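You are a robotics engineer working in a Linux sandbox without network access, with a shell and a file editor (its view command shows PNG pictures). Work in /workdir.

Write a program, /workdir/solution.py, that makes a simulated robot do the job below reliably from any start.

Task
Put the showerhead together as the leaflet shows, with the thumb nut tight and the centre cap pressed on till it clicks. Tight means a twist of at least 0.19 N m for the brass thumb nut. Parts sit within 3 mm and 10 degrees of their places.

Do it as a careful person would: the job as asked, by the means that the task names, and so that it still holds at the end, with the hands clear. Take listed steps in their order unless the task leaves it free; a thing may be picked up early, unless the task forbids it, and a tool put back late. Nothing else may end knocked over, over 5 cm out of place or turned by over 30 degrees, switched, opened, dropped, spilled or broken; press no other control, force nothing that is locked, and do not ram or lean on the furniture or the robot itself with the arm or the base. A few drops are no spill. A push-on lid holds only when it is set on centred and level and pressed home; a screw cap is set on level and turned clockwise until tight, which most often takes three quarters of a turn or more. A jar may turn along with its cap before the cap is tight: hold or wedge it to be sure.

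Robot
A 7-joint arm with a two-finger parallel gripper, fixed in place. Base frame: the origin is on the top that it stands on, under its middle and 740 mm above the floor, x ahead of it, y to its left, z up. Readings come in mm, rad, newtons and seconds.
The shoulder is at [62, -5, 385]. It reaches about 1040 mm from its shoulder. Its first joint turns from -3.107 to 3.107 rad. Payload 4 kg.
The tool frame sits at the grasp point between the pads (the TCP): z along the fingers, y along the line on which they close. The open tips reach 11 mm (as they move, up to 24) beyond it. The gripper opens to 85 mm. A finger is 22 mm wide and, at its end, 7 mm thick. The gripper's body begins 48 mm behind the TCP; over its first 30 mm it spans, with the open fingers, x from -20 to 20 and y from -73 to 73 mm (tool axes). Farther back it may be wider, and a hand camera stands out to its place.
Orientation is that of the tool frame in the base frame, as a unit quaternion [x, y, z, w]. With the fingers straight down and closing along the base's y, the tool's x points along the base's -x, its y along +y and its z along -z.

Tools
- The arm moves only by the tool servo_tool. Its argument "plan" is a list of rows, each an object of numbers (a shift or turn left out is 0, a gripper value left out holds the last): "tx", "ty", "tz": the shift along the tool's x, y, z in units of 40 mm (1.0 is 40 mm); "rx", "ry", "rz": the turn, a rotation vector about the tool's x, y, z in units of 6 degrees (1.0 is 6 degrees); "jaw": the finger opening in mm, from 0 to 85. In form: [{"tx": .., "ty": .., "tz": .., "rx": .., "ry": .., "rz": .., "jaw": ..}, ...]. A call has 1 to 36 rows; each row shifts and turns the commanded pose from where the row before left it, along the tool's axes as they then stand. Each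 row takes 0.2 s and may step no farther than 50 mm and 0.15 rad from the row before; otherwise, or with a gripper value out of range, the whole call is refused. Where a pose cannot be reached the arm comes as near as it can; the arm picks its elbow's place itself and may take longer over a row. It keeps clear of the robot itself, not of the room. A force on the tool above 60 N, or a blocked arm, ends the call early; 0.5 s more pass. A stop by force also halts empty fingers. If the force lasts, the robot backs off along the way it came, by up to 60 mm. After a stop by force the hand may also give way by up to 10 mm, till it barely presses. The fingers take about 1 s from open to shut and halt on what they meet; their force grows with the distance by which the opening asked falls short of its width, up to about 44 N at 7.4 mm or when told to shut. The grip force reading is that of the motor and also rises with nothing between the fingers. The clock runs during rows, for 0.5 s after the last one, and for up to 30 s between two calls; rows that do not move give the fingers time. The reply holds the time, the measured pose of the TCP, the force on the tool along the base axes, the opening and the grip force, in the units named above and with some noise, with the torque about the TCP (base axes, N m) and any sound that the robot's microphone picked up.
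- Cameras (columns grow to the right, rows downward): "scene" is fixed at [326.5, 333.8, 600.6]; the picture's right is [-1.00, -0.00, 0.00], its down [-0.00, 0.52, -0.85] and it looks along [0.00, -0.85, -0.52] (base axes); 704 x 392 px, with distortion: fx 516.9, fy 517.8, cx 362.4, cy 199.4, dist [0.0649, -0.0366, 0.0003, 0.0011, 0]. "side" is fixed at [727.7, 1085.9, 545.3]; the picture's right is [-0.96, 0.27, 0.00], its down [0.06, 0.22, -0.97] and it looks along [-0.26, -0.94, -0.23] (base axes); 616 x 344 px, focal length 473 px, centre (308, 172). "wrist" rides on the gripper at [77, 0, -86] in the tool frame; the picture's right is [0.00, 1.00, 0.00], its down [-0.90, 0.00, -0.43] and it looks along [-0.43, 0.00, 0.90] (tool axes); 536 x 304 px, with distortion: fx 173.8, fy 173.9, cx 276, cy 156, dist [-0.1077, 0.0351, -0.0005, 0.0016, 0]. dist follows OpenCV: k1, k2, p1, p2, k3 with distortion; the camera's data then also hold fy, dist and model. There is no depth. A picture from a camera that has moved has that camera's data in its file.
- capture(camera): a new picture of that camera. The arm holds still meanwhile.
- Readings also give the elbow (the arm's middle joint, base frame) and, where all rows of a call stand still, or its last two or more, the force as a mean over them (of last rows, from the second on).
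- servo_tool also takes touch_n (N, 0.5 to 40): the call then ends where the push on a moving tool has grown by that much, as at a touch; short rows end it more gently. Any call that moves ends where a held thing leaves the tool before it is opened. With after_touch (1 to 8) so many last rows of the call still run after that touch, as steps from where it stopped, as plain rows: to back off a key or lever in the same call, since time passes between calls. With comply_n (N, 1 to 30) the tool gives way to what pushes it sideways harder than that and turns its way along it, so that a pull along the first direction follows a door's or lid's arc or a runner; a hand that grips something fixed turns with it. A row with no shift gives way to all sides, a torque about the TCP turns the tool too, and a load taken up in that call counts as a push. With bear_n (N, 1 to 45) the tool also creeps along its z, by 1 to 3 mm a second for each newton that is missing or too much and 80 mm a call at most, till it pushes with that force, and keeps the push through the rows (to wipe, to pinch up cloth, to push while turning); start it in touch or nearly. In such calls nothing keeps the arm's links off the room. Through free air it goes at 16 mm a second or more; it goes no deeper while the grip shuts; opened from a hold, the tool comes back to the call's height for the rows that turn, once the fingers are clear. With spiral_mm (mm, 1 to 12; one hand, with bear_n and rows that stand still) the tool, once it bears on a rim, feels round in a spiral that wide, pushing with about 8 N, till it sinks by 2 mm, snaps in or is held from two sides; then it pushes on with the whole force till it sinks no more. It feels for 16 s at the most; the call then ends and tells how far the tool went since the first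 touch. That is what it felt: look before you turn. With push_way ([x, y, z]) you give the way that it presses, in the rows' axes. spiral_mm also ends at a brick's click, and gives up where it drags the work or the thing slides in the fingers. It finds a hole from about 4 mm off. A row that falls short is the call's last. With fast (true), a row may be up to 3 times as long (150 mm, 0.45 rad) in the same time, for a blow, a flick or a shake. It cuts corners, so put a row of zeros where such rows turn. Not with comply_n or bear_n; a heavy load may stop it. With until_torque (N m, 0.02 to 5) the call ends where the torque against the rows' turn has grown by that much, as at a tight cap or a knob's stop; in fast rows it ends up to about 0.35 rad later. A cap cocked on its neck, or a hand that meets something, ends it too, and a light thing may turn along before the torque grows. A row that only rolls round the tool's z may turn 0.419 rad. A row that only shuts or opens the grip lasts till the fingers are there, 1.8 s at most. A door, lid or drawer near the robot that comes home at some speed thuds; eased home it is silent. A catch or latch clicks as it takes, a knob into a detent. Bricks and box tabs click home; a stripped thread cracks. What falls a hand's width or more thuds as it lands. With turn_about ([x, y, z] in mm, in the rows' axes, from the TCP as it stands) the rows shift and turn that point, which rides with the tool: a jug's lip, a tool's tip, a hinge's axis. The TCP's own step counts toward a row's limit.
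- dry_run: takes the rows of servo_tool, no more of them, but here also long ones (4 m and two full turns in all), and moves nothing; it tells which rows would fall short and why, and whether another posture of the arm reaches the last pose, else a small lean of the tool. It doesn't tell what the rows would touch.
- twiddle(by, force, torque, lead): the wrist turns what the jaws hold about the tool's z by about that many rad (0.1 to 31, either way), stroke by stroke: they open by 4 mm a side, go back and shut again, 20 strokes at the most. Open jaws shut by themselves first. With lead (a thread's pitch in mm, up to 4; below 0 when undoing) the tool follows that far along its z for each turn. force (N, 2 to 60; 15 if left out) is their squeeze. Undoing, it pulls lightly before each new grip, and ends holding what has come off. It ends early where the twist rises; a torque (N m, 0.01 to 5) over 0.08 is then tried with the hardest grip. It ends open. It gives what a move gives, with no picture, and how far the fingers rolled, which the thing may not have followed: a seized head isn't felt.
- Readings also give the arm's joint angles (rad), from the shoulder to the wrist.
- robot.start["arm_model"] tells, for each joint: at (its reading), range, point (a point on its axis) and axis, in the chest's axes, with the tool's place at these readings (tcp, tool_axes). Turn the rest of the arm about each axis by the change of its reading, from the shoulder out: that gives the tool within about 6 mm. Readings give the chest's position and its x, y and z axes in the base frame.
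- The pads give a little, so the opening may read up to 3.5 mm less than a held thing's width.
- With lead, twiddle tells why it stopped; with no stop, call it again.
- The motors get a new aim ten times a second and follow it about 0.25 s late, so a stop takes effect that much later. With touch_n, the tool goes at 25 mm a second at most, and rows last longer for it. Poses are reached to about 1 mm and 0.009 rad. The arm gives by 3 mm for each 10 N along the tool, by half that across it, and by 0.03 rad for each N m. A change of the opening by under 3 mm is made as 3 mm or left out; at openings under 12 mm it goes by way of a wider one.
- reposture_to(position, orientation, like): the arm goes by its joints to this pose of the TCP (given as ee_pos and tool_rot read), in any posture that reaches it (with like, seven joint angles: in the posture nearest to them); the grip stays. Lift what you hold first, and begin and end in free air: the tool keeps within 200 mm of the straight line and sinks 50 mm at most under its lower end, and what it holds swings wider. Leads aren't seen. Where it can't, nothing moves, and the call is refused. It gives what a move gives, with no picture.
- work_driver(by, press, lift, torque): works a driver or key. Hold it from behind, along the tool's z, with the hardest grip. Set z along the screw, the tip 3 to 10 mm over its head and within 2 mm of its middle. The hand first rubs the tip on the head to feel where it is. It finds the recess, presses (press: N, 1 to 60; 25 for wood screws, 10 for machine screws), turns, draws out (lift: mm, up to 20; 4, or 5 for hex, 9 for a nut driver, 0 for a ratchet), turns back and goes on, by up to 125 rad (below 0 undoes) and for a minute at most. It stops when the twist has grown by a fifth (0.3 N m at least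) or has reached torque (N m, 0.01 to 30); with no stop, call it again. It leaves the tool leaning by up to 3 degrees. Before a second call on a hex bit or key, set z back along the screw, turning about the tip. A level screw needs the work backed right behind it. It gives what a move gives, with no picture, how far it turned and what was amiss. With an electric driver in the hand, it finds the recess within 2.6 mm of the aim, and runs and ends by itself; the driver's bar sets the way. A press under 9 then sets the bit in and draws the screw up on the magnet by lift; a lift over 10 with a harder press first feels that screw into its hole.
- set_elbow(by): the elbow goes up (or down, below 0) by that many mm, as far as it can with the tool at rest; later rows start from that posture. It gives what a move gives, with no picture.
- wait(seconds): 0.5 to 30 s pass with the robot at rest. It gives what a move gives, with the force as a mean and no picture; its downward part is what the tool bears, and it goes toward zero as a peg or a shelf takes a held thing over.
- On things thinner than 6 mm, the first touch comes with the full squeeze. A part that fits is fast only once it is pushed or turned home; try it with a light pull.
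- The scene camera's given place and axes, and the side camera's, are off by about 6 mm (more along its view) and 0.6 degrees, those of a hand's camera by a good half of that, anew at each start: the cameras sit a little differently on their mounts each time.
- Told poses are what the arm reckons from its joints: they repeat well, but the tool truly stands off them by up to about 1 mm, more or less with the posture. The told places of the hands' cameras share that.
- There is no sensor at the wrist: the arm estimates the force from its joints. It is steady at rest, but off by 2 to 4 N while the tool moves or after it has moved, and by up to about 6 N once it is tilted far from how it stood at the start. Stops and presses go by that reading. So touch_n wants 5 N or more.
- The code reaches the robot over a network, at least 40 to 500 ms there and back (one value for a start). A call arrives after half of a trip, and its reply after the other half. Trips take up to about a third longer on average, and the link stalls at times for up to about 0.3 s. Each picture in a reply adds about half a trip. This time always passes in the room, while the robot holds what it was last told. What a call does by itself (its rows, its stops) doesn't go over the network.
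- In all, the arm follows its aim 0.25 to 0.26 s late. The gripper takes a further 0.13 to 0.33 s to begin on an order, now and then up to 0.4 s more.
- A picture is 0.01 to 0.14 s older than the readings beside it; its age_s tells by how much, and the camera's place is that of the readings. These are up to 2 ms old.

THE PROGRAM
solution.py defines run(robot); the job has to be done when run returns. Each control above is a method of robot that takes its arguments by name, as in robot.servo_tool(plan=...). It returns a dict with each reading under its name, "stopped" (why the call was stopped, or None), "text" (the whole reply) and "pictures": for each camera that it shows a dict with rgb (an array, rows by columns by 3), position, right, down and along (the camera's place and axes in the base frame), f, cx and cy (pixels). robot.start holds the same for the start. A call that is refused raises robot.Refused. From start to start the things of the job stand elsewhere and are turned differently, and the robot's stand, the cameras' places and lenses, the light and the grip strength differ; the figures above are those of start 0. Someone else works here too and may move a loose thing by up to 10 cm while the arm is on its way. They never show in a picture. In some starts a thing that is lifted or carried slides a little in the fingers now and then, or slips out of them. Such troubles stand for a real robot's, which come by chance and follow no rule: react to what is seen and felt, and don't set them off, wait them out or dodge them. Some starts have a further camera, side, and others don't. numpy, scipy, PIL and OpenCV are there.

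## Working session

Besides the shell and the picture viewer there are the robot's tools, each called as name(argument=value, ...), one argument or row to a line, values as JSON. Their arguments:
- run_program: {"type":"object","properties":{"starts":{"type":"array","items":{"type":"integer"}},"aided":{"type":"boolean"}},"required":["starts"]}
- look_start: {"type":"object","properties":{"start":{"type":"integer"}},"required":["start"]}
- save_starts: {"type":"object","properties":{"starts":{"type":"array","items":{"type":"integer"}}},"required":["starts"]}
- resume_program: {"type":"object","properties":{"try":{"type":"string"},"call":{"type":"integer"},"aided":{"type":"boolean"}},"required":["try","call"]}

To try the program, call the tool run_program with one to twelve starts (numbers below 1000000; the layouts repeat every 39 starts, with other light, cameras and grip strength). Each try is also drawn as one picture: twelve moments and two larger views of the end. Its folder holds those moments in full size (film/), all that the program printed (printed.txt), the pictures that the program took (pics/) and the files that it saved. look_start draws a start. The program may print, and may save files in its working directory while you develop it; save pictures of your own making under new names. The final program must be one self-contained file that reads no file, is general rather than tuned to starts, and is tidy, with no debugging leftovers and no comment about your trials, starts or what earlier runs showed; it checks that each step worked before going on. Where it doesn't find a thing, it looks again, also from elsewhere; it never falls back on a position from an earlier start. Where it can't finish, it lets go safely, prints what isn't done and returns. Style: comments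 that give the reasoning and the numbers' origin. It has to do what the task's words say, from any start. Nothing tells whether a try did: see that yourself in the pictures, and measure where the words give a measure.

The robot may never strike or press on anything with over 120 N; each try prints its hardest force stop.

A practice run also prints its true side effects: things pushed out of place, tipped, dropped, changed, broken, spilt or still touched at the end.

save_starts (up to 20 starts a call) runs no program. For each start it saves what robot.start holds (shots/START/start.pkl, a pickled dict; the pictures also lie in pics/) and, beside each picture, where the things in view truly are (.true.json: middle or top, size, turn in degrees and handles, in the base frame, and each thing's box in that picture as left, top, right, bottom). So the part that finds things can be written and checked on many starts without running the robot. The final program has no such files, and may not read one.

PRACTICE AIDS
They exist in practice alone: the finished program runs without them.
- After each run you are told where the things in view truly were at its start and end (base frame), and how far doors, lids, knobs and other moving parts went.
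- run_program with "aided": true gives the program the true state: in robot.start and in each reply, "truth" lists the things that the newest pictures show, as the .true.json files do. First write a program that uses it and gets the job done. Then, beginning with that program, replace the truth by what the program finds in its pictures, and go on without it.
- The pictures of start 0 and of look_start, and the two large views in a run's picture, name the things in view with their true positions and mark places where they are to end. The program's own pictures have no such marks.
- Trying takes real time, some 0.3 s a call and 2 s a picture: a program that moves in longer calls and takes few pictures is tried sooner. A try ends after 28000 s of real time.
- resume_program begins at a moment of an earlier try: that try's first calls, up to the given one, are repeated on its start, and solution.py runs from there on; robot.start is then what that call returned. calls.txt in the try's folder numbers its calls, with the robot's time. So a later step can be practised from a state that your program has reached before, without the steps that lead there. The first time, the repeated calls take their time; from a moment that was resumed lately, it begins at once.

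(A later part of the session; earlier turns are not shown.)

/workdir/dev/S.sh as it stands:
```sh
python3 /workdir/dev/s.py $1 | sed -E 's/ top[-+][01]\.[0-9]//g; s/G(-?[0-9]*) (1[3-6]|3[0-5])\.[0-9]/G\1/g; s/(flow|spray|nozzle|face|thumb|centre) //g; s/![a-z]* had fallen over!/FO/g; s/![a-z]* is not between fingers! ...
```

```bash
cd /workdir; cat src/p4_arm.py src/p5_plan.py
```

```text
# ======== Moving the arm

# A hand pose: the TCP, the heading of the camera's side of the hand, and how far the fingers lean towards it.
# The lean turns about the line on which the fingers close, so the pads stay upright and a held part level.
Pose = namedtuple("Pose", "point yaw lean")
SHOULDER = np.array([60.0, 0.0, 385.0])
STILL = [{"tx": 0.0}]
# TCP heights. At HIGH the hand clears everything on the table (the leaflet is 265 mm tall), at LOW the showerhead.
HIGH, LOW = 310.0, 150.0
# The wrist camera's usual place and axes (right, down, along) in the tool's frame.
CAMERA = np.array([77.0, 0.0, -86.0])
CAMERA_AXES = np.array([[0.0, 1.0, 0.0], [-0.9024, 0.0, -0.4311], [-0.4311, 0.0, 0.9024]]).T


def tool_axes(yaw, lean):
    return turn(UP * yaw) @ np.diag([1.0, -1.0, -1.0]) @ turn([0.0, lean, 0.0])


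def azimuth(point):
    return math.atan2(point[1] - ARM_AXIS[1], point[0] - ARM_AXIS[0])


def raised(pose, by):
    return pose._replace(point=pose.point + by * UP)


def wrist_of(pose):
    return pose.point - 310 * (math.sin(pose.lean) * heading(pose.yaw) - math.cos(pose.lean) * UP)


def wrist_turn(pose):
    """About what the last joint reads at this pose: 0 with the camera on the far side of the hand."""
    return wrap(pose.yaw - azimuth(wrist_of(pose)))


def reachable(pose):
    """The wrist can be 243 to 735 mm from the shoulder and turn 175 degrees each way; near those ends it is clumsy.
    So it is when stretched straight, as by a hand that leans far outwards."""
    if pose.lean > rad(45) and math.cos(pose.yaw - azimuth(pose.point)) > 0.5:
        return False
    return 275 < np.linalg.norm(wrist_of(pose) - SHOULDER) < 718 and abs(wrist_turn(pose)) < rad(140)


def above(pose, z):
    """The pose at height z. Where the arm is too short for that, it is drawn in towards the shoulder."""
    pose = pose._replace(point=at_height(pose.point, z))
    while z > LOW and np.linalg.norm(wrist_of(pose) - SHOULDER) > 725:
        pose = pose._replace(point=pose.point - 5 * heading(azimuth(pose.point)))
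    return pose


class Arm:
    """Moves the hand between poses and keeps track of the commanded pose, the aim, from which all rows count.

    The TCP's readings and the wrist camera's told place differ by a steady, level shift of about a millimetre, which is
    more than the play of the parts on the post. That skew is averaged over the pictures and added to the readings. What
    they differ by in height tells how far along its line of sight the camera is set on the hand."""

    def __init__(self, robot):
        self.robot = robot
        self.camera, self.mount, self.skew = CAMERA, np.zeros(6), np.zeros(3)
        self.reports, self.tints = "", defaultdict(list)
        self.read(robot.start)
        self.take_aim()

    def read(self, reply):
        self.reply, self.joints = reply, reply["joint angles"]
        self.point = np.array(reply["ee_pos"], float) + self.skew
        self.axes = Rotation.from_quat(reply["tool_rot"]).as_matrix()
        self.opening, self.squeeze = float(reply["gripper_width"]), float(reply["gripper_force"])
        self.reports += reply["text"]

    def reported(self, *words):
        """Whether a reply since the last grip has told of one of these."""
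        return any(word in self.reports for word in words)

    def take_aim(self):
        """After a stop the arm is commanded to be where it stands."""
        yaw = math.atan2(self.axes[0, 1], -self.axes[1, 1])
        self.aim, self.aim_axes = Pose(self.point, yaw, math.asin(self.axes[:, 2] @ heading(yaw))), self.axes

    def shift_aim(self, by):
        self.aim = self.aim._replace(point=self.aim.point + by)

    def route(self, goal, step):
        """Poses in a straight line to the goal. The yaw goes the way round that keeps the last joint off its ends."""
        start = self.aim
        swing = wrap(azimuth(wrist_of(goal)) - azimuth(wrist_of(start)))
        spin = wrap(goal.yaw - start.yaw)
        if abs(spin - swing) > rad(20):
            spin = wrap(self.joints[6] + spin - swing) - self.joints[6] + swing
        angle = math.hypot(spin, goal.lean - start.lean)
        count = max(1, math.ceil(max(np.linalg.norm(goal.point - start.point) / step, angle / 0.13)))
        return [Pose(start.point + share * (goal.point - start.point), start.yaw + share * spin,
                     start.lean + share * (goal.lean - start.lean)) for share in np.arange(1, count + 1) / count]

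    def rows(self, goal, step):
        rows, point, axes = [], self.aim.point, self.aim_axes
        for pose in self.route(goal, step):
            next_axes = tool_axes(pose.yaw, pose.lean)
            shift = axes.T @ (pose.point - point) / 40
            twist = Rotation.from_matrix(axes.T @ next_axes).as_rotvec() / rad(6)
            # A hand that was stopped askew needs more than one row to come straight; a row may turn 0.15 rad.
            pieces = 1 + int(np.linalg.norm(twist) * rad(6) / 0.145)
            rows += [dict(zip(("tx", "ty", "tz", "rx", "ry", "rz"), (np.r_[shift, twist] / pieces).tolist()))] * pieces
            point, axes = pose.point, next_axes
        return rows

    def servo(self, rows, **options):
        """Run the rows; True if they ran to their end."""
        for first in range(0, len(rows), 36):
            self.read(self.robot.servo_tool(plan=rows[first:first + 36], **options))
            if self.reply["stopped"]:
                self.take_aim()
                return False
        return True

    def go(self, goal, step=40.0, jaw=None, **options):
        rows = self.rows(goal, step)
        if jaw is not None:
            rows[0]["jaw"] = float(jaw)
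        if not self.servo(rows, **options):
            return False
        self.aim, self.aim_axes = goal, tool_axes(goal.yaw, goal.lean)
        return True

    def move(self, goal, step=40.0, jaw=None):
        """A move through free air. Where it ends tells where the aim truly is: a small miss is half due to chance, a
        large one means that the aim was lost track of, and the move is made again. Where it cannot be finished, the arm
        goes back, so as not to be left at the end of a joint."""
        start = self.aim
        for _ in range(3):
            if not self.go(goal, step, jaw):
                raise Miss(f"the arm was stopped ({self.reply['stopped']})")
            askew = Rotation.from_matrix(self.axes.T @ self.aim_axes).magnitude()
            if np.linalg.norm(self.point - goal.point) < 2.5 and askew < 0.02:
                self.shift_aim((self.point - goal.point) / 2)
                return
            self.servo(STILL * 2)
            self.take_aim()
        self.go(start, step)
        self.take_aim()
        raise Miss("the arm does not reach its pose")

    def rise(self, z):
        if self.aim.point[2] < z - 5:
            self.move(above(self.aim, z), step=30)

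    def travel(self, goal, z, jaw=None, step=40.0):
        """Up to height z if lower, across to above the goal, and to the goal."""
        self.rise(z)
        if goal.point[2] < z - 5:
            self.move(above(goal, z), step, jaw)
        self.move(goal, step, jaw)

    def sink(self, goal, push=8.0, step=4.0):
        """Down to a pose below the hand (True), or until the push has grown by so many newtons (False)."""
        start = self.aim
        if self.go(goal, step, touch_n=push):
            return True
        if "touch" in self.reply["stopped"] or "as was asked" in self.reply["stopped"]:
            # A touch leaves the aim on its line, which is known better than the readings of a hand that is held up.
            share = np.clip((start.point[2] - self.point[2]) / (start.point[2] - goal.point[2]), 0, 1)
            self.aim = goal._replace(point=start.point + share * (goal.point - start.point))
            self.aim_axes = tool_axes(goal.yaw, goal.lean)
        return False

    def roll(self, angle, step=0.4, **options):
        """Turn about the tool's axis, clockwise from above."""
        count = max(1, math.ceil(abs(angle) / step - 1e-6))
        if not self.servo([{"rz": angle / count / rad(6)}] * count, **options):
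            return False
        self.aim = self.aim._replace(yaw=self.aim.yaw - angle)
        self.aim_axes = self.aim_axes @ turn(UP * angle)
        return True

    def set_jaw(self, opening):
        self.servo([{"jaw": float(opening)}] + STILL * 2)

    def unfold(self):
        """Bent over backwards, or with its upper arm twisted, the arm runs into the ends of its joints. It is then put
        in the plain posture, with the elbow up, at a height where even a dip of 50 mm clears the leaflet."""
        if self.joints[1] > 0 and 0.9 < abs(self.joints[2]) < 1.4:
            with suppress(self.robot.Refused):
                self.read(self.robot.set_elbow(by=200.0))
            self.take_aim()
        if self.joints[1] < 0 or abs(self.joints[2]) > 1.4:
            self.rise(360.0)
            yaw = azimuth(self.point)
            with suppress(self.robot.Refused):
                self.read(self.robot.reposture_to(
                    position=(ARM_AXIS + 450 * heading(yaw) + 360 * UP).tolist(),
                    orientation=Rotation.from_matrix(tool_axes(yaw, 0.0)).as_quat().tolist(),
                    like=[yaw, 0.4, 0.0, 1.55, 0.0, 1.2, 0.0]))
            self.take_aim()

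    def look(self, camera="wrist"):
        return self.view_of(self.robot.capture(camera=camera)["pictures"][camera], camera)

    def view_of(self, picture, camera):
        view, tints = View(picture), self.tints[camera]
        if camera == "wrist":
            axes = view.told_axes @ CAMERA_AXES.T
            change = (view.told_position - axes @ self.camera - self.point) / (len(tints) + 1)
            ahead = CAMERA_AXES[:, 2] * change[2] / view.told_axes[2, 2]
            change -= axes @ ahead
            self.camera, self.skew, self.point = self.camera + ahead, self.skew + change, self.point + change
            self.shift_aim(change)
            view.tool, view.pose = (view.told_position - axes @ self.camera, axes), self.aim
            view.remount(self.mount)
            view.mask_hand(self.opening)
        # A camera keeps its colour cast, and a close picture may show little of the table.
        tints.append(table_tint(view))
        view.tint = np.median(tints, axis=0) if len(tints) > 2 else tints[-1]
        view.classes = colour_classes(view)
        return view


# ======== Choosing where the hand goes

LEANS = np.radians([0, 4, -4, 8, -8, 12, -12, 16, -16, 20, -20, 24, -24, 28, 32, 36, 40])
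YAWS = np.radians(np.arange(0, 360, 5))
# A quarter turn apart: at these leans the camera, and the box opposite to it, stay some 15 mm above the table.
TIPPING = (rad(-38), rad(52))
# The mat does not stand on its edge: it is turned 8 degrees further, so that it falls over onto its back.
FLIPPING = (rad(52), rad(-46))
# Where the tips cannot reach below the mat, they ride over its rim. It is then taken by its nozzles, which squash.
NOZZLES = MAT._replace(radius=22.0, depth=5.4)

# A part in the hand: its foot in the tool's frame, the hand's lean that keeps it level, the opening read, and how the
# part's square hole stands to the hand's yaw.
Hold = namedtuple("Hold", "part foot lean width quarter")


def hand_points(pose, opening):
    """Points on the outside of finger tips, links, camera, the box opposite to it and the wrist."""
    half, tip = opening / 2, tip_reach(opening)
    points = np.vstack([box_corners((-13, 0, 13), (-half - 10, -half - 4, half + 4, half + 10), (tip - 3, tip - 14)),
                        box_corners((-16, 0, 16), (-half - 20, half + 20), (tip - 24,)),
                        box_corners((-22, 0, 22), (-half - 34, half + 34), (tip - 45,)),
                        box_corners((60, 80, 100), (-22, 0, 22), (-66,)),
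                        box_corners((-60,), (-25, 0, 25), (-60,)),
                        box_corners((-40, 40), (-40, 40), (-130, -220, -310))])
    return pose.point + points @ tool_axes(pose.yaw, pose.lean).T


class Room:
    """A map of the table, from all pictures so far.

    Where none has shown ground over a wide area, something tall may stand: the leaflet, or a wall behind the
    table. Where the newest shows bare table, a part can be set down."""
    CELL, HALF = 5.0, 1150.0

    def __init__(self):
        self.bare = self.ground = self.depths = self.points = None

    def add(self, view):
        plan = Plan(view, np.zeros(2), self.HALF, 0.0, self.CELL)
        if self.points is None:
            self.points, self.bare, self.ground = plan.points, np.zeros_like(plan.seen), np.zeros_like(plan.seen)
        # A slanting view is left out: there a camera's small turn on its mount shifts the map by centimetres.
        seen = (plan.seen > 0.99) & (view.position[2] > 0.45 * np.linalg.norm(plan.points - view.position, axis=-1))
        self.bare[seen] = cv2.medianBlur(plan.of("table"), 3)[seen]
        ground = cv2.morphologyEx((plan.of("ground") > 0.8) * np.float32(seen), cv2.MORPH_OPEN, np.ones((7, 7)))
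        self.ground = np.maximum(self.ground, ground)
        # The robot's own foot is no obstacle, since the arm keeps clear of it by itself.
        unknown = np.uint8((self.ground == 0) & (np.linalg.norm(self.points - ARM_AXIS, axis=-1) > 230))
        # Tall is what holds a circle of 160 mm, as the leaflet does and the cradle does not, and its corners.
        tall = unknown * (self.inside(self.inside(unknown) < 80) < 110)
        self.depths = self.inside(tall) - self.inside(1 - tall)

    def vacate(self, place, radius):
        self.bare[np.linalg.norm(self.points - place, axis=-1) < radius] = 1.0

    def inside(self, region):
        return self.CELL * cv2.distanceTransform(np.uint8(region), cv2.DIST_L2, 5)

    def at(self, layer, points):
        cells = np.clip(np.round((points[..., :2] + self.HALF) / self.CELL).astype(int), 0, len(layer) - 1)
        return layer[cells[..., 1], cells[..., 0]]

    def depth(self, points):
        """How far points lie within the outline of something tall; below zero, how far from it."""
        return self.at(self.depths, points)

    def intrusion(self, pose, opening=85.0):
        """How far the hand reaches into that outline, with a margin of 15 mm."""
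        points = hand_points(pose, opening)
        return float(np.max(self.depth(points[points[:, 2] < 285]) + 15, initial=0.0))

    def lets_tip(self, part, place, yaw):
        """Whether the hand can lean both ways over a part at this place. Its camera then comes down 135 mm ahead."""
        poses = [Pose(at_height(place, 40.0), yaw, lean) for lean in TIPPING]
        x, y = np.meshgrid(np.arange(-150, 151, 5.0), np.arange(-part.radius - 35, part.radius + 36, 5.0))
        strip = np.stack([x, y, 0 * x], -1)[np.hypot(x, y) > part.radius + 20]
        return (all(reachable(pose) and not self.intrusion(pose, free_opening(part)) for pose in poses)
                and self.at(self.bare, place + strip @ turn(UP * yaw).T).min() > 0.3)

    def spare_place(self, hold, near):
        """A roomy place on bare table, 330 to 650 mm from the arm's axis, and a yaw at which the held part can be set
        down there: if possible, one at which it could then be tipped, even if it lies 10 degrees off."""
        score = np.minimum(self.inside(self.bare > 0.5), 100) - 0.1 * np.linalg.norm(self.points - near, axis=-1)
        score -= 1000 * (np.abs(np.linalg.norm(self.points - ARM_AXIS, axis=-1) - 490) > 160)
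        score, points = score[::6, ::6].ravel(), self.points[::6, ::6].reshape(-1, 3)
        options = [(points[k], azimuth(points[k]) + rad(side * degrees)) for k in np.argsort(-score)[:300]
                   if score[k] > score.max() - 90 for degrees in (85, 100, 70, 115, 130, 0) for side in (1, -1)]
        for offs in ((0, -10, 10), (0,), ()):
            for place, yaw in options:
                if (all(self.lets_tip(hold.part, place, yaw + rad(off)) for off in offs)
                        and all(reachable(carrying(hold, place + z * UP, yaw)) for z in (0, 120))):
                    return place, yaw
        return options[0]

    def lookouts(self, near):
        """Places within reach from which to search the table, well clear of any wall, nearest first."""
        reach = np.linalg.norm(self.points - ARM_AXIS, axis=-1)
        left, places = self.points[(self.depths < -130) & (reach > 300) & (reach < 720)], []
        while len(left):
            places.append(left[np.argmin(np.linalg.norm(left - near, axis=1))])
            left = left[np.linalg.norm(left - places[-1], axis=1) > 230]
        return places


def viewpoints(target, z, slants):
    """For each yaw, the pose at height z from which the camera looks at the target as steeply as it can, with the line
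    of sight between these two angles to the tool's axis. The picture ends at 16 degrees; the fingers begin at -35."""
    for yaw in azimuth(target) + np.radians([0, 30, -30, 60, -60, 90, -90, 120, -120]):
        for lean in LEANS:
            camera = tool_axes(yaw, lean) @ CAMERA
            sight = np.clip(0.0, lean + rad(slants[0]), lean + rad(slants[1]))
            ahead = camera @ heading(yaw) + (z + camera[2] - target[2]) * math.tan(sight)
            pose = Pose(at_height(target - ahead * heading(yaw), z), yaw, lean)
            if reachable(pose):
                yield pose
                break


def tips_at(point, yaw, lean, opening):
    """The pose that puts the point midway between the finger tips."""
    return Pose(point - tip_reach(opening) * tool_axes(yaw, lean)[:, 2], yaw, lean)


def grip_pose(part, foot, yaw, lean):
    """A leaning finger ends in a slanting edge, 22 mm long. Its low corner has to clear the table, so a part that lies
    there is taken nearer to that corner. The limiter is taken 3.5 mm further from it than the edge's middle, since its
    socket is too near the post for a finger on that side."""
    slope, half = abs(math.tan(lean)), 11 * math.cos(lean)
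    if part is LIMITER:
        lowest, span = part.depth, half + 3.5
    else:
        lowest = 0.8 - foot[2]
        span = float(np.clip((part.depth + 1 - lowest) / max(slope, 1e-6), 5.0, half))
    depth = max(part.depth, lowest + span * slope) + (half - span) * slope
    tips = foot + (half - span) * (1 if lean > 0 else -1) * heading(yaw) + depth * UP
    return tips_at(tips, yaw, lean, grip_width(part))


def grips(part, foot, yaws=YAWS):
    """For each yaw, the grip that leans least."""
    for yaw in yaws:
        for lean in LEANS:
            pose = grip_pose(part, foot, yaw, lean)
            if reachable(pose) and reachable(raised(pose, 60)):
                yield pose
                break


def tipping_grip(part, middle, yaw, leans, after):
    """The grip from which the hand can lean over and set the part down with its middle at the height after.

    At either lean, the low corner of the finger tips just clears the table."""
    ups = np.array([tool_axes(0.0, lean)[2, ::2] for lean in leans])
    x, z = np.linalg.solve(ups, np.array([middle[2], after]) - 0.8 - 11 * np.abs(ups[:, 0]))
    return tips_at(middle - tool_axes(yaw, leans[0]) @ [x, 0.0, z], yaw, leans[0], 2 * part.radius)


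def crowding(views, part, foot):
    """A function of the hand's pose at this part: how many of its low points may be inside something. A point is free
    if some view shows table, rack or the part itself behind it; below the rack's rails, table is the better."""
    rims = np.vstack([circle(foot + z * UP, part.radius + 2, LIGHT).points for z in (0.0, part.height)])
    hulls = [cv2.convexHull(np.round(view.project(rims)).astype(np.int32)) for view in views]
    grounds = [cv2.fillConvexPoly(view.classes["ground"].copy(), hull, 1.0) for view, hull in zip(views, hulls)]

    def crowded(pose):
        points = hand_points(pose, free_opening(part))
        points = points[points[:, 2] < 125]
        free = np.max([view.sample(ground, view.project(points)) for view, ground in zip(views, grounds)], axis=0)
        oak = views[-1].sample(views[-1].classes["oak"], views[-1].project(points))
        return float((1 - free + 0.5 * oak * (points[:, 2] < SEAL.rest)).sum())

    return crowded


def carrying(hold, foot, yaw):
    """The pose that brings the held part's foot to this point."""
    return Pose(foot - tool_axes(yaw, hold.lean) @ hold.foot, yaw, hold.lean)


def grip_width(part):
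    return part.jaw if part is SEAL else 2 * part.radius


def free_opening(part):
    """Opening at which the fingers pass the part. Within the seal they still straddle post and limiter."""
    return 24.0 if part is SEAL else 2 * part.radius + 13


def fallen(part):
    """How to grip a part that lies anyhow: as low as can be. Fingers that shut fully would stand a flat one on end."""
    return part if part is SEAL else part._replace(depth=1.0, jaw=51.0 if part in (MAT, PLATE) else 0.0)
```

```bash
cd /workdir; sed -n 1,300p src/p6_job.py
```

```text
# ======== The job

# Poses for measuring the camera's mount: turn from the azimuth (degrees) and distance back from the post (mm).
CALIBRATION = ((0, 60), (-90, 60), (-90, 0), (0, 0), (90, 0), (90, 60))
# Where a part that catches is tried next: mm along and across the hand's yaw, and degrees of twist. The play is about
# 0.7 mm and 5 degrees each way. The fingers centre a part across the hand, so it is mostly off along it.
HOPS = ((0, 0, 0), (-1.2, 0, 0), (1.2, 0, 0), (0, 0, 6), (0, 0, -6), (0, 1, 0), (0, -1, 0), (-2.4, 0, 0), (2.4, 0, 0),
        (-1, 0, 6), (-1, 0, -6), (1, 0, 6), (1, 0, -6), (-3.6, 0, 0), (3.6, 0, 0))
# Height of the nut's foot where its thread begins, and of the TCP where the hand and what it holds clear the post.
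THREAD_START, OVER_POST = 79.1, 130.0
# A part is home when its top is felt within this many mm of its place; the task allows 3.
HOME = 2.0
# The seal's bore leaves it 17 mm of play on the post's foot, and a picture from high up tells its place to 3 mm.
ROUND_POST = 20.0
# Setting a fallen part right may take four attempts in which nothing else goes wrong.
ATTEMPTS = 20


class Job:
    def __init__(self, robot):
        self.arm, self.room = Arm(robot), Room()
        self.cameras = [name for name in robot.start["pictures"] if name != "wrist"]
        self.overviews = [self.arm.view_of(picture, name) for name, picture in robot.start["pictures"].items()]
        for view in self.overviews:
            self.room.add(view)
        self.origin, self.yaw, self.hold = None, None, None
        self.begin_part()

    def begin_part(self):
        """Of the part whose turn it is: whether it may no longer stand as it was laid out, where it was last seen,
        where its top is thought to point (zero: unknown), and the yaws at which it has been gripped."""
        self.astray, self.last_seen, self.top, self.tried = False, [], np.zeros(3), []

    def travel(self, goal, z, jaw=None, step=40.0):
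        """By way of height z, or over everything where something tall may stand between here and there."""
        arm, room = self.arm, self.room
        arm.rise(z)
        route = arm.route(above(goal, max(z, goal.point[2])), 20.0)
        intrusions = [room.intrusion(pose) for pose in [arm.aim, *route]]
        if max(intrusions) > max(intrusions[0], intrusions[-1]) + 30:
            z = HIGH
        arm.travel(goal, z, jaw, step)

    def on_body(self, points):
        """Points in the body's frame."""
        return (points - self.origin) @ turn(UP * self.yaw)

    # ---- Finding things

    def look_at(self, target, z, slants):
        """A picture from the viewpoint that keeps best clear of tall things, or from the next if the arm does not get
        there. The leaflet leans back, so that the hand may reach a little way into its outline."""
        poses = [(self.room.intrusion(pose), pose) for pose in viewpoints(target, z, slants)]
        poses = [(depth / 3 + abs(wrist_turn(pose)) / rad(30) + abs(pose.lean) / rad(4), pose)
                 for depth, pose in poses if depth < 45]
        for _, pose in sorted(poses, key=lambda option: option[0])[:5]:
            with suppress(Miss):
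                self.travel(pose, z, jaw=85)
                view = self.arm.look()
                self.room.add(view)
                return view
        return None

    def survey(self, target, slants=(-15, -15)):
        with suppress(Miss):
            self.arm.unfold()
        return self.look_at(target, HIGH, slants)

    def guesses(self, spot, first=()):
        """Places worth a look: where spot(view) points in the pictures at hand, then in new ones, then all over the
        table, with more pictures from the fixed cameras, for which the arm may have been in the way."""
        visited = list(first)

        def best_of(views):
            places = []
            for _, point, *_ in sorted((found for view in views for found in spot(view)), key=lambda found: -found[0]):
                new = all(np.linalg.norm((point - place)[:2]) > 70 for place in visited)
                if new and len(places) < 2 and self.room.depth(point) < 60:
                    places.append(point)
                    visited.append(point)
            return places

        yield from first
        yield from best_of(self.overviews)
        yield from best_of([self.arm.look(name) for name in self.cameras])
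        for number, place in enumerate(self.room.lookouts(visited[0] if visited else self.arm.point)):
            yield place
            if number % 3 == 0:
                yield from best_of([self.arm.look(name) for name in self.cameras])

    def find_body(self):
        """Find the body, and on its cradle measure how the wrist camera sits on its mount."""
        for guess in self.guesses(lambda view: spot_body(view, ARM_AXIS, 950)):
            view = self.survey(guess)
            for _, point, yaw in spot_body(view, guess, 400) if view else []:
                fit = fit_outlines([view], cradle_outlines, upright, [*point[:2], yaw], [30, 30, 0.2], [10, 6, 3, 2])
                if fit.share > 0.6 and self.room.depth(point) < 0 and self.calibrate(view, fit.values):
                    self.overviews.append(view)
                    return
        raise Trouble("the body was not found")

    def calibrate(self, first, values):
        """The cradle stands still while the hand turns over it, so a fit to all views also gives the camera's mount."""
        post, views = at_height(values, 0.0), [first]
        for degrees, back in CALIBRATION:
            yaw = azimuth(post) + rad(degrees)
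            pose = Pose(at_height(post - back * heading(yaw), OVER_POST), yaw, 0.0)
            if self.room.intrusion(pose) < 45:
                with suppress(Miss):
                    self.travel(pose, OVER_POST)
                    views.append(self.arm.look())

        def place(values):
            for view in views:
                view.remount(values[3:])
            return upright(values)

        fit = fit_outlines(views, body_outlines, place, [*values, *np.zeros(6)],
                           [10, 10, 0.1, 3, 3, 4, 0.006, 0.006, 0.006], [7, 5, 3, 2, 2])
        if fit.share < 0.7 or len(views) < 4:
            return False
        self.origin, self.yaw, self.arm.mount = at_height(fit.values, 0.0), fit.values[2], fit.values[3:]
        return True

    def spot(self, view, part, middle, half, depth=-5.0):
        """Body and leaflet share their colours with the parts, so what is spotted there does not count."""
        return [(score, point) for score, point in spot_part(view, part, middle, half, self.astray)
                if off_body(self.on_body(point)) > 0 and self.room.depth(point) < depth]

    def close_in(self, part, point):
        """A view from straight above what was spotted at this point, its score there, and its place."""
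        for _ in range(3):
            view = self.look_at(point, LOW, (-20, 3))
            found = self.spot(view, part, point, 150) if view else []
            if not found:
                break
            if np.linalg.norm((found[0][1] - point)[:2]) < 25:
                return view, *found[0]
            point = found[0][1]
        return None, 0.0, point

    def locate(self, part):
        """The part's middle, the way that its top points, and the views of it. It is measured from straight above,
        where neither its height nor the blur of its outline shifts it."""
        # A part that has not come with a second grip is lower than it looked.
        rests = {0.0, part.rest} if len(self.tried) < 2 else {0.0}
        for guess in self.guesses(lambda view: self.spot(view, part, ARM_AXIS, 950, math.inf), self.last_seen):
            high = self.survey(guess)
            for _, point in self.spot(high, part, guess, 290)[:2] if high else []:
                low, score, point = self.close_in(part, point)
                middle, top = lie_of(low, part, point, rests) if low else (None, None)
                if top is not None or (self.astray and score > (0.65 if part is PLATE else 0.45)):
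                    self.last_seen = [middle]
                    self.overviews[len(self.cameras) + 2:] = [high]
                    return middle, top, [high, low]
        if self.astray:
            raise Trouble(f"the {part.name} was not found")
        self.astray = True
        return self.locate(part)

    # ---- Taking a part

    def choose_grip(self, part, poses, crowded):
        """The grip that is least crowded, then least leaning, then easiest on the wrist, and unlike those tried."""
        options = [(crowded(pose) + self.room.intrusion(pose, free_opening(part)) / 5
                    + abs(pose.lean) / rad(4) + abs(wrist_turn(pose)) / rad(60)
                    + sum(8 * max(math.cos(2 * (pose.yaw - old)), 0) for old in self.tried), pose) for pose in poses]
        if not options:
            raise Trouble(f"the {part.name} is out of reach")
        return min(options, key=lambda option: option[0])[1]

    def approach(self, part, pose):
        self.tried.append(pose.yaw)
        self.travel(pose, LOW, jaw=free_opening(part))

    def fetch(self, part):
        """Find the part, see from close by that it is still there, and take it."""
        earlier = self.last_seen
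        middle, top, views = self.locate(part)
        # Only a standing cup and the mat show which end is their top.
        if top is not None and top @ self.top < -0.5 and not (part in (*HOLLOWS, MAT) and top[2]):
            top = -top
        if top is None or top[2] < 0.5:
            self.set_right(part, middle, top, views)
            raise Miss(f"the {part.name} had fallen over")
        foot = middle - part.height / 2 * UP
        shape, yaws = part, YAWS
        if part is MAT and foot[2] < 2.5:
            shape, yaws = NOZZLES, quarter_heading(views[-1], part, foot)[0] + YAWS[::9]
        pose = self.choose_grip(shape, grips(shape, foot, yaws), crowding(views, part, foot))
        self.approach(shape, raised(pose, 45))
        view = self.arm.look()
        fit = fit_part(view, part, foot)
        # What is found at the same place twice has not been moved, even if it looks odd from close by.
        twice = any(np.linalg.norm(middle - place) < 4 for place in earlier)
        if (fit.share < 0.4 or np.linalg.norm(fit.values - foot) > 4) and not twice:
            self.tried.pop()
            raise Miss(f"the {part.name} is no longer where it was")
        self.grip(shape, foot, pose)
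        quarter = quarter_heading(view, part, foot)[0] if part in (MAT, PLATE) else 0.0
        self.hold = self.hold._replace(part=part, quarter=quarter - pose.yaw)

    def grip(self, part, foot, pose, clear=30.0):
        """Take the part and lift it gently. One that is astray may rest on something; it is taken all the same, but
        then it is not known how it sits in the fingers."""
        arm = self.arm
        arm.move(raised(pose, clear), step=15)
        untouched, self.astray = not self.astray, True
        early = not arm.sink(pose, step=5) and arm.point[2] > pose.point[2] + 2
        if early and untouched:
            raise Miss(f"the fingers met something at the {part.name}")
        if early:
            arm.go(raised(arm.aim, 1.0 + tip_reach(grip_width(part)) - tip_reach(arm.opening)))
        elif abs(arm.point[2] - pose.point[2]) > 0.7:
            arm.go(raised(arm.aim, 0.7 * (pose.point[2] - arm.point[2])))
        arm.reports = ""
        arm.set_jaw(part.jaw)
        self.hold = Hold(part, (foot - arm.point) @ arm.axes * [1, 0, 1], pose.lean, arm.opening, 0.0)
        # Something that does not come with a pull of 25 N is not a loose part.
        lifted = raised(arm.aim, 15)
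        if self.holding():
            arm.go(lifted, step=5, touch_n=25.0)
        if not self.holding() or arm.point[2] < lifted.point[2] - 4:
            self.release()
            raise Miss(f"the {part.name} is not between the fingers")
        # The rubber parts squash, so that their width tells nothing.
        if early or part.name not in (SEAL.name, MAT.name) and abs(self.hold.width - 2 * part.radius) > 3.5:
            self.hold = self.hold._replace(lean=0.0)
            raise Miss(f"the {part.name} sits askew in the fingers")

    def holding(self):
        """Fingers that are spread inside the seal fold at any touch, so that their opening tells nothing. Otherwise
        what is much narrower or wider than the part is something else, such as a peg or rail of the rack."""
        arm, hold = self.arm, self.hold
        if hold is None or arm.reported("left the tool"):
            return False
        least = hold.width - 3 if hold.part in PARTS and hold.part is not MAT else 0.0
        most = 2 * math.hypot(hold.part.radius, hold.part.height / 2) + 3
        return hold.part is SEAL or (max(least, 0.7 * hold.part.radius) < arm.opening < most and arm.squeeze > 0.5)

    def release(self):
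        arm, part = self.arm, self.hold.part
        self.hold = None
        if part is SEAL:
            # Closing fingers reach further, so the hand first makes room for that.
            arm.go(raised(arm.aim, 1.5))
            arm.set_jaw(free_opening(part) + 2)
        else:
            arm.set_jaw(min(max(arm.opening, 2 * part.radius) + 10, 85))
        arm.go(raised(arm.aim, 15), step=6)
        arm.rise(OVER_POST)

    def set_down(self, place, yaw, z):
        """Carry the held part at height z to a place, or as far as the arm gets, and lower it until it rests."""
        arm, pose, top = self.arm, carrying(self.hold, place, yaw), self.top @ self.arm.axes
        with suppress(Miss):
            self.travel(raised(pose, max(25.0, z - pose.point[2])), z, step=25)
        if self.holding():
            arm.sink(raised(arm.aim, pose.point[2] - 25 - arm.aim.point[2]), push=6.0)
        self.last_seen, self.top = [at_height(arm.point + arm.axes @ self.hold.foot, 0.0)], arm.axes @ top
        self.release()

    def put_down(self):
        """Set a part that is still in the hand down on bare table; one that is not is looked for below the hand."""
        if self.holding():
            self.set_down(*self.room.spare_place(self.hold, self.arm.point), OVER_POST + 10)
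        elif self.hold:
            # Fingers that lose their part close on whatever comes next, such as the post.
            self.last_seen, self.top = [at_height(self.arm.point, 0.0)], np.zeros(3)
            self.release()
        self.arm.rise(LOW)

    # ---- Rescuing a part that has fallen

    def set_right(self, part, middle, top, views):
        """Tip a fallen part's top up by a quarter turn. Where there is no room for that, or where the part lies askew,
        it is only taken up, to be set down on bare table. A flat one on its edge is set down aslant, to topple."""
        arm, foot = self.arm, at_height(middle, 0.0)
        lying = top is not None and not top[2]
        topples = lying and part in (MAT, PLATE)
        self.top = np.zeros(3) if top is None or topples else top
        ways = [math.atan2(top[1], top[0])] if lying else YAWS
        shape = fallen(part) if top is None or part is SEAL else part._replace(
            depth=1.0, height=2 * part.radius if lying else part.height)
        after = part.height / 2 if lying else part.radius
        swings = ((math.pi, FLIPPING),) if part is MAT else ((0.0, TIPPING), (math.pi, TIPPING[::-1]))
        # The mat is so flat that it has to be held near a corner of the pads.
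        tippings = [tipping_grip(part, middle, way + about, leans, 17.5 if part is MAT else after)
                    for way in ways for about, leans in swings
                    if self.top.any() and self.room.lets_tip(shape, foot, way + about)]
        plain = list(grips(shape, foot, [ways[0], ways[0] + math.pi] if lying else YAWS))
        if not tippings + plain:
            # Far out, the hand has to lean outwards. The fingers then take the part's ends, or turn it as they close.
            shape = fallen(part)._replace(radius=max(part.radius, part.height / 2))
            plain = grips(shape, foot)
        if part is SEAL:
            # The fingers have to go down astride a rail that the seal has fallen over.
            rail, way = rail_within(views[-1], foot)
```

```bash
cd /workdir; sed -n 300,570p src/p6_job.py
```

```text
            rail, way = rail_within(views[-1], foot)
            tippings, plain = [], grips(part, (foot + rail) / 2, way + YAWS[::18])
        pose = self.choose_grip(shape, tippings or plain, crowding(views, shape, foot))
        self.approach(shape, raised(pose._replace(lean=pose.lean / 2) if tippings else pose, 90))
        self.grip(shape, foot, pose, clear=shape.height + 13 if tippings else 60.0)
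        if tippings:
            lean, held = sum(swings[0][1]) - pose.lean, self.hold.foot + middle[2] * arm.axes[2]
            self.hold = self.hold._replace(lean=lean, foot=held - after * tool_axes(0.0, lean)[2])
            self.set_down(foot, pose.yaw, 0.0)
            arm.move(arm.aim._replace(lean=0.0))
        elif top is not None:
            self.room.vacate(foot, part.radius + 15)
            self.hold = self.hold._replace(lean=pose.lean + rad(30) * topples)

    def newcomer(self, part, before):
        """What has appeared on the body or against it since that picture, which may lie any way and mirror anything:
        about where its foot is, the heading of its long axis and its stretch, or None."""
        self.travel(before.pose, HIGH, jaw=85)
        after = self.arm.look()
        plan, change = novelty(before, after, self.origin)
        size = math.hypot(part.radius, part.height / 2) + 2
        # The place that the part was taken from has changed too, but shows only rack or table.
        change *= 1 - plan.of("ground" if part.rest else "table")
        if part is LIMITER:
            # It is as dark as its socket, but nothing else is green.
            change = plan.of("green")
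        points = self.on_body(plan.points)
        close = off_body(points) < part.radius
        if part.rest:
            close &= plan.ring(plan.of("oak"), 0, size + 10) < 0.15
        # What the chrome handle mirrors changes by itself. Of the parts, the plate on edge covers least: 200 square mm.
        area = math.pi * size ** 2 * plan.ring(change * ((abs(points[..., 1]) > 14) | (points[..., 0] < 37)), 0, size)
        found = plan.peaks(area * close, 3 * part.radius + 30, size, most=1)
        if not found:
            return None
        point = found[0][1]
        for _ in range(3):
            point, way, stretch = blob_of(plan, change * (np.linalg.norm(plan.points - point, axis=-1) < size + 6))
        if part is SEAL:
            # The head mirrors the seal, which shifts the middle of what has changed, but not the ring itself.
            for _, point, _ in plan.peaks(plan.ring(change, 23, 30) * close, 0.7, size, most=1):
                stretch = 0.0
        if off_body(self.on_body(point)) > part.radius + 12:
            return None
        floor = stack_under(part) if np.linalg.norm((point - self.origin)[:2]) < 30 else 0.0
        sight = point - after.position
        return at_height(point + sight * (floor + part.height / 2 + 10 - point[2]) / sight[2], floor), way, stretch

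    def off_seat(self, part, before):
        """Where a part that has left the hand lies, seen from its seat, as x + iy; infinite if not on the body."""
        found = before and self.newcomer(part, before)
        return complex(*(found[0] - self.seat_of(part))[:2]) if found else math.inf

    def clear_body(self, part, before):
        """Take the part off the body, if it lies there, and set it down on bare table. However a round part leans, its
        level diameter is the long axis of its outline, and the fingers close along that."""
        shape, openings = fallen(part), (free_opening(part), 16.0 if part is SEAL else 2 * part.radius)
        for _ in range(6):
            found = self.newcomer(part, before)
            if found is None:
                return True
            foot, way, stretch = found

            def crowded(pose):
                points = self.on_body(np.vstack([hand_points(pose, opening) for opening in openings]))
                on_limiter = (np.linalg.norm((points - SOCKET)[:, :2], axis=1) < 9) & (points[:, 2] < 50)
                return (2.0 * (in_body(points, stack_under(part)) | (on_limiter & (part is not LIMITER))).sum()
                        + 0.3 * np.linalg.norm((pose.point - foot)[:2])
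                        + 60 * stretch * math.cos(pose.yaw - way) ** 2 * (part is not LIMITER))

            poses = [pose._replace(point=pose.point + aside * heading(pose.yaw))
                     for pose in grips(shape, foot, YAWS[::2]) for aside in (0, -4, 4, -8, 8)]
            pose = self.choose_grip(shape, poses, crowded)
            with suppress(Miss):
                self.approach(shape, above(pose, OVER_POST))
                self.grip(shape, foot, pose, clear=OVER_POST - pose.point[2])
            self.put_down()
        return False

    # ---- Fitting it

    def seat_of(self, part):
        return at_height(self.origin + (SOCKET[0] * heading(self.yaw) if part is LIMITER else 0.0), part.seat)

    def placing_yaw(self):
        """Of the yaws that suit the held part, the reachable one that is easiest on the wrist."""
        hold = self.hold
        if hold.part is LIMITER:
            # The wide side of the grip goes towards the handle, as far as the wrist can turn.
            outward = azimuth(self.origin)
            return outward + np.clip(wrap(self.yaw + math.pi * (hold.lean > 0) - outward), -rad(168), rad(168))
        if hold.part is SEAL:
            # The fingers stand inside the ring, to either side of the limiter.
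            yaws = self.yaw + np.radians([0, 180])
        elif hold.part in (MAT, PLATE):
            yaws = self.yaw - hold.quarter + np.radians([0, 90, 180, 270])
        else:
            yaws = YAWS
        poses = [carrying(hold, self.seat_of(hold.part), yaw) for yaw in yaws]
        return min(poses, key=lambda pose: abs(wrist_turn(pose)) + 10 * (not reachable(pose))
                   + self.room.intrusion(pose) / 30).yaw

    def bring(self):
        """Carry the held part to just above the post."""
        pose = carrying(self.hold, at_height(self.seat_of(self.hold.part), POST_TOP + 10), self.placing_yaw())
        self.travel(pose, pose.point[2], step=30)

    def feel_down(self, seat, yaw, caught=None):
        """Lower the held part towards its seat. Where it catches, lift it a little and try beside that place; where it
        then goes further and catches again, begin anew from there. Returns how far above the seat it ends."""
        arm, hold = self.arm, self.hold
        for along, across, twist in HOPS[caught is not None:]:
            if twist and hold.part not in (MAT, PLATE):
                continue
            place = seat + turn(UP * yaw) @ [along, across, 0]
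            pose = carrying(hold, place, yaw + rad(twist))
            if caught is not None:
                arm.go(raised(arm.aim, 2.0))
            arm.go(pose._replace(point=at_height(pose.point, arm.aim.point[2])))
            if self.holding():
                # The rubber mat is a push fit on the post's square and takes about 10 N.
                arm.sink(raised(pose, -6), push=16.0 if hold.part is MAT else 8.0)
            if not self.holding():
                raise Miss(f"the {hold.part.name} slipped out")
            gap = (arm.point + arm.axes @ hold.foot - seat)[2]
            if gap < hold.part.near:
                return gap
            if caught is not None and gap < caught - 2:
                return self.feel_down(place, pose.yaw, gap)
            caught = gap if caught is None else caught
        return gap

    def lower(self):
        """Thread the held part down the post until it rests on its seat, and let it go."""
        part = self.hold.part
        seat = at_height(self.seat_of(part), THREAD_START if part is NUT else part.seat)
        gap = self.feel_down(seat, self.placing_yaw())
        if gap > part.slack:
            raise Miss(f"the {part.name} does not go down to its seat")
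        if part is NUT and gap < -3:
            # The nut looks the same both ways, but only the right way up does it take the thread.
            self.top = -UP
            raise Miss("the thumb nut is upside down")
        if part is CAP:
            self.arm.sink(raised(self.arm.aim, -16), push=22.0, step=2.0)
        self.release()

    def hover(self, point, degrees, opening):
        """Bring the hand above a point, at this angle to the handle or half a turn from it, whichever is nearer.
        Returns the pose that puts the finger tips at the point."""
        pose = min((tips_at(point, self.yaw + rad(degrees + about), 0.0, opening) for about in (0, 180)),
                   key=lambda pose: abs(wrap(pose.yaw - self.arm.aim.yaw)) + 10 * (not reachable(pose)))
        self.travel(above(pose, OVER_POST), OVER_POST, jaw=opening)
        return pose

    def feel_top(self, part, push):
        """Press the part home with the finger tips; returns how far its top then stands above where it belongs. The
        limp seal may be only partly in its groove, so it is felt twice, crosswise."""
        arm, excesses = self.arm, []
        top = self.seat_of(part) + part.height * UP + (6.5 * heading(self.yaw) if part is LIMITER else 0.0)
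        for degrees in (45, -45) if part is SEAL else (0,):
            arm.sink(raised(self.hover(top, degrees, part.feel), -12), push)
            excesses.append(arm.point[2] - tip_reach(arm.opening) - top[2])
            arm.rise(OVER_POST + 5)
        return max(excesses, key=abs)

    def centre_seal(self, before):
        """Shove a seal that has fallen round the post into its groove, from three sides, with the edges of the fingers.

        Its far side may hang over the rim of the head, so the fingers begin there, and stroke it up onto the head. They
        end 2 mm above the handle, and 40 mm from the post, which is where they touch a seal that is home."""
        arm, offset = self.arm, self.off_seat(SEAL, before)
        if abs(offset) > ROUND_POST:
            raise Miss("the seal is not round the post")
        for angle in np.angle(offset) + np.radians([0, 120, -120]):
            yaw = azimuth(self.origin) + wrap(angle - azimuth(self.origin), math.pi)
            start, *path = (tips_at(self.origin + radius * heading(angle) + z * UP, yaw, 0.0, 14.0)
                            for radius, z in ((61, 24), (52, 30), (48, 37), (44, 39), (40, 40)))
            self.travel(above(start, OVER_POST), OVER_POST, jaw=14)
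            if not arm.sink(start):
                arm.go(raised(arm.aim, 2.0))
            for pose in path:
                arm.go(raised(pose, max(arm.aim.point[2] - pose.point[2], 0.0)), step=2.0, touch_n=15.0)
            arm.go(start._replace(point=at_height(start.point, arm.aim.point[2])))
        arm.rise(OVER_POST)

    def screw_down(self, undo_first):
        """Run the nut down its thread in slow strokes, which end where the twist has grown past the 0.19 N m asked.

        The twist that the arm reads wanders by nearly as much, so that a few stops prove nothing: the nut is tight when
        six strokes in a row stop at once. A weak grip slips at about 0.25 N m and so stops only now and then. There,
        three stops count that come after the thread's six turns (39 rad) and one more, in case it caught late."""
        arm, stroke, turned, prompt, late = self.arm, 3.6, 0.0, 0, 0
        pose = tips_at(at_height(self.origin, NUT.seat + 4), azimuth(self.origin) + stroke / 2, 0.0, 2 * NUT.radius)
        first = pose._replace(yaw=pose.yaw - stroke) if undo_first else pose
        self.travel(above(first, OVER_POST), OVER_POST, jaw=38)
        arm.sink(first)
        for number in range(-1 if undo_first else 0, 32):
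            arm.set_jaw(0)
            if abs(arm.opening - 2 * NUT.radius) > 3:
                arm.set_jaw(38)
                raise Miss("the thumb nut is not on the post")
            if number < 0:
                arm.roll(-stroke)
                continue
            # A light push downwards makes the thread catch.
            arm.go(raised(arm.aim, -1.0))
            stopped = not arm.roll(stroke, step=0.1, until_torque=0.25 if turned < 50 else 0.2)
            angle = wrap(pose.yaw - arm.aim.yaw - stroke / 2) + stroke / 2
            turned += angle
            prompt, late = prompt + 1 if angle < 0.8 else 0, late + (stopped and turned > 46)
            arm.set_jaw(38)
            if prompt == 6 or late == 3:
                break
            arm.roll(-angle)
            arm.move(pose)
        arm.rise(OVER_POST)
        return prompt == 6 or late == 3

    def fit(self, part):
        """Put one part in its place, and make sure that it is there."""
        self.begin_part()
        # The cap snaps on at about 10 N.
        arm, on_head, excess, push = self.arm, False, 0.0, 25.0 if part is CAP else 10.0
        before = self.survey(self.origin, (-20, 3))
        for attempt in range(ATTEMPTS):
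            try:
                # What has slipped may have fallen into its place. The seal, which can drop unfelt, is easier to shove
                # there than to take off the head, so that is left to every fourth attempt.
                slipped = self.astray and attempt % 4 if part is SEAL else self.hold and not self.holding()
                self.put_down()
                if not (on_head or slipped and abs(self.off_seat(part, before)) < (ROUND_POST if part is SEAL else 6)):
                    if self.astray and before and not self.clear_body(part, before):
                        before = None
                    self.fetch(part)
                    self.bring()
                    self.lower()
                tight = part is not NUT or self.screw_down(on_head and excess > HOME)
                excess = self.feel_top(part, push)
                if abs(excess) > HOME:
                    # Pressed harder where the seal is missing, the tips would wedge in its groove.
                    if part is SEAL:
                        self.centre_seal(before)
                    elif excess > 0:
                        self.feel_top(part, push + 8)
                    excess = self.feel_top(part, push)
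                if abs(excess) < HOME and tight and (part is not CAP or arm.reported("snap", "click")):
                    return
                on_head, self.last_seen = part is NUT, [self.origin]
            except Miss:
                on_head = False
        raise Trouble(f"the {part.name} could not be fitted")


def run(robot):
    job, todo = Job(robot), list(PARTS)
    try:
        job.find_body()
        while todo:
            job.fit(todo[0])
            todo.pop(0)
        print("The showerhead is put together.")
    except (Trouble, robot.Refused) as trouble:
        print(f"Stopped: {trouble}. Not fitted: {', '.join(part.name for part in todo)}.")
    for _ in range(3):
        with suppress(Trouble, robot.Refused):
            job.put_down()
            job.arm.rise(HIGH)
            return
    print("The hand could not be withdrawn.")
```

```bash
cd /workdir; cat dev/x_peek.py dev/x_res.py dev/b.sh; sed -n 85,96p runs/091_start257/calls.txt | cut -c1-200; sh dev/S.sh 091 520 | cut -c1-420
```

```text
# ---------------- practice: what is where at this moment
def run(robot):
    print(' | '.join(l for l in robot.start['text'].split('\n') if not l.startswith(('joint', 'chest', 'elbow'))))
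    for c in ('wrist', 'scene'):
        t = robot.capture(camera=c).get('truth') or []
        print(c, [(x['centre'], x['foot_top_z'], x['tilt']) for x in t if 'seal' in x['name']])


# ---------------- practice: resume with a part astray
def _run(robot):
    robot.start['pictures'] = {c: robot.r.capture(camera=c)['pictures'][c] for c in ('scene', 'wrist')}
    job = Job(robot); CTX['job'] = job; job.arm.rise(LOW); job.find_body()
    begin = job.begin_part
    def b(): begin(); job.astray = True
    job.begin_part = b
    try: job.fit(PART); print('fitted')
    except Trouble as e: print('TROUBLE', e)
    job.put_down()
PART = LIMITER
cd /workdir; cat src/p*.py dev/trace.py "$@" > solution.py; python3 -c "import ast;ast.parse(open('solution.py').read())"; python3 -m pyflakes solution.py 2>/dev/null
85 154.3 s servo_tool
86 159.3 s servo_tool
87 166.4 s servo_tool
88 167.3 s servo_tool
89 169.0 s servo_tool
90 170.3 s servo_tool
91 171.6 s servo_tool
92 172.6 s servo_tool
93 174.4 s servo_tool
94 177.1 s servo_tool
95 177.3 s capture
96 178.4 s servo_tool
== 091_start175 The showerhead is put together.
   limi: G <thud> LEFT#30 ! tool)! G-38 FO G 33.1 | seal: G 37.4 | roto: G16 49.8 | cham: G 40.5 | mat: G 68.5 65.3 | plat: G 68.6 | nut: G 79.3 screwT | cap: G <snap> 83.0 82.3
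== 091_start183 The showerhead is put together.
   limi: G 32.2 | seal: G 37.2 | roto: G 50.1 | cham: G-4 42.9 | mat: G 64.2 | plat: G8 MOVED G8 69.1 | nut: G 79.1 screwT | cap: G-4 <snap> 82.9 79.0
== 091_start190 The showerhead is put together.
   limi: G 32.8 | seal: G 37.1 | roto: G16 49.2 | cham: G 43.0 | mat: G 64.8 | plat: G 69.2 | nut: G 79.5 screwT | cap: G-4 84.1 <snap> 79.6
== 091_start229 The showerhead is put together.
   limi: G MOVED G 32.4 | seal: G 37.0 | roto: G16 50.3 | cham: G 43.0 | mat: G 68.8 64.4 | plat: G 69.6 | nut: G 79.4 screwT | cap: G-8 <snap> 83.0 82.9
== 091_start239 The showerhead is put together.
   limi: G4 31.1 | seal: G 37.3 | roto: G MOVED G-24 50.3 | cham: G 42.5 | mat: G16 63.9 | plat: G28 68.1 | nut: G LEFT#188 ! tool)! G 77.9 screwT | cap: G <snap> 82.6 79.1
== 091_start242 The showerhead is put together.
   limi: G4 31.6 | seal: G 38.8 | roto: G8 70.1 49.6 | cham: G 43.1 | mat: G4 69.4 63.8 | plat: G16 68.5 | nut: G 79.2 screwT | cap: G <snap> 82.7 82.6
== 091_start245 The showerhead is put together.
   limi: G 32.6 | seal: G 36.9 | roto: G 49.8 | cham: G-4 43.3 | mat: G 63.9 | plat: G <thud> LEFT#156 ! tool)! G 67.3 | nut: G 79.4 screwT | cap: G <snap> 83.0 79.2
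== 091_start252 The showerhead is put together.
   limi: G 32.5 | seal: G 37.1 | roto: G 50.1 | cham: G 43.1 | mat: G4 75.8 75.8 75.6 76.0 75.8 75.8 75.6 75.5 76.1 75.5 75.6 76.4 77.0 71.1 70.8 70.6 70.8 70.4 71.0 70.8 70.7 70.7 71.2 70.3 71.6 70.7 70.4 70.0 | plat: G12 67.9 | nut: G 79.5 screwT | cap: REPOS G 84.0 <snap> 79.3
== 091_start254 The showerhead is put together.
   limi: G 32.1 | seal: G 38.5 | roto: G 49.9 | cham: G 43.1 | mat: G 64.0 | plat: G8 69.2 | nut: G 79.4 screwT | cap: G-4 88.2 84.0 <snap> 79.0
== 091_start255 The showerhead is put together.
   limi: G 32.4 | seal: G 37.1 | roto: G 50.0 | cham: G-12 43.0 | mat: G 68.8 63.9 | plat: G 69.4 | nut: G-4 79.2 screwT | cap: G <snap> 83.0 79.3
== 091_start257  the seal could not be fitted. Not fitted: seal, rotor, chamber, mat, plate, nut, cap.
The hand could not be withdrawn.
   limi: G 33.5 | seal: G 38.4 top-4.3 G ASK -15.4 <thud> G-16 !arm does not reach its pose! G-24 !arm does not reach its pose! G-24 !arm does not reach its pose! G-16 !arm does not reach its pose! G-24 !arm does not reach its pose! G-16 !arm does not reach its pose! G-20 !arm does not reach its pose! G-24 !arm does not reach its pose! G-16 !arm does not reach its pose! G-24 !arm does not reach its pose! G-24 !arm do
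== 091_start259 The showerhead is put together.
   limi: G20 30.7 | seal: G 38.4 | roto: G 50.0 | cham: G 42.8 | mat: G4 64.1 | plat: G16 69.4 | nut: G 79.6 screwT | cap: G 84.0 <snap> 82.7
```

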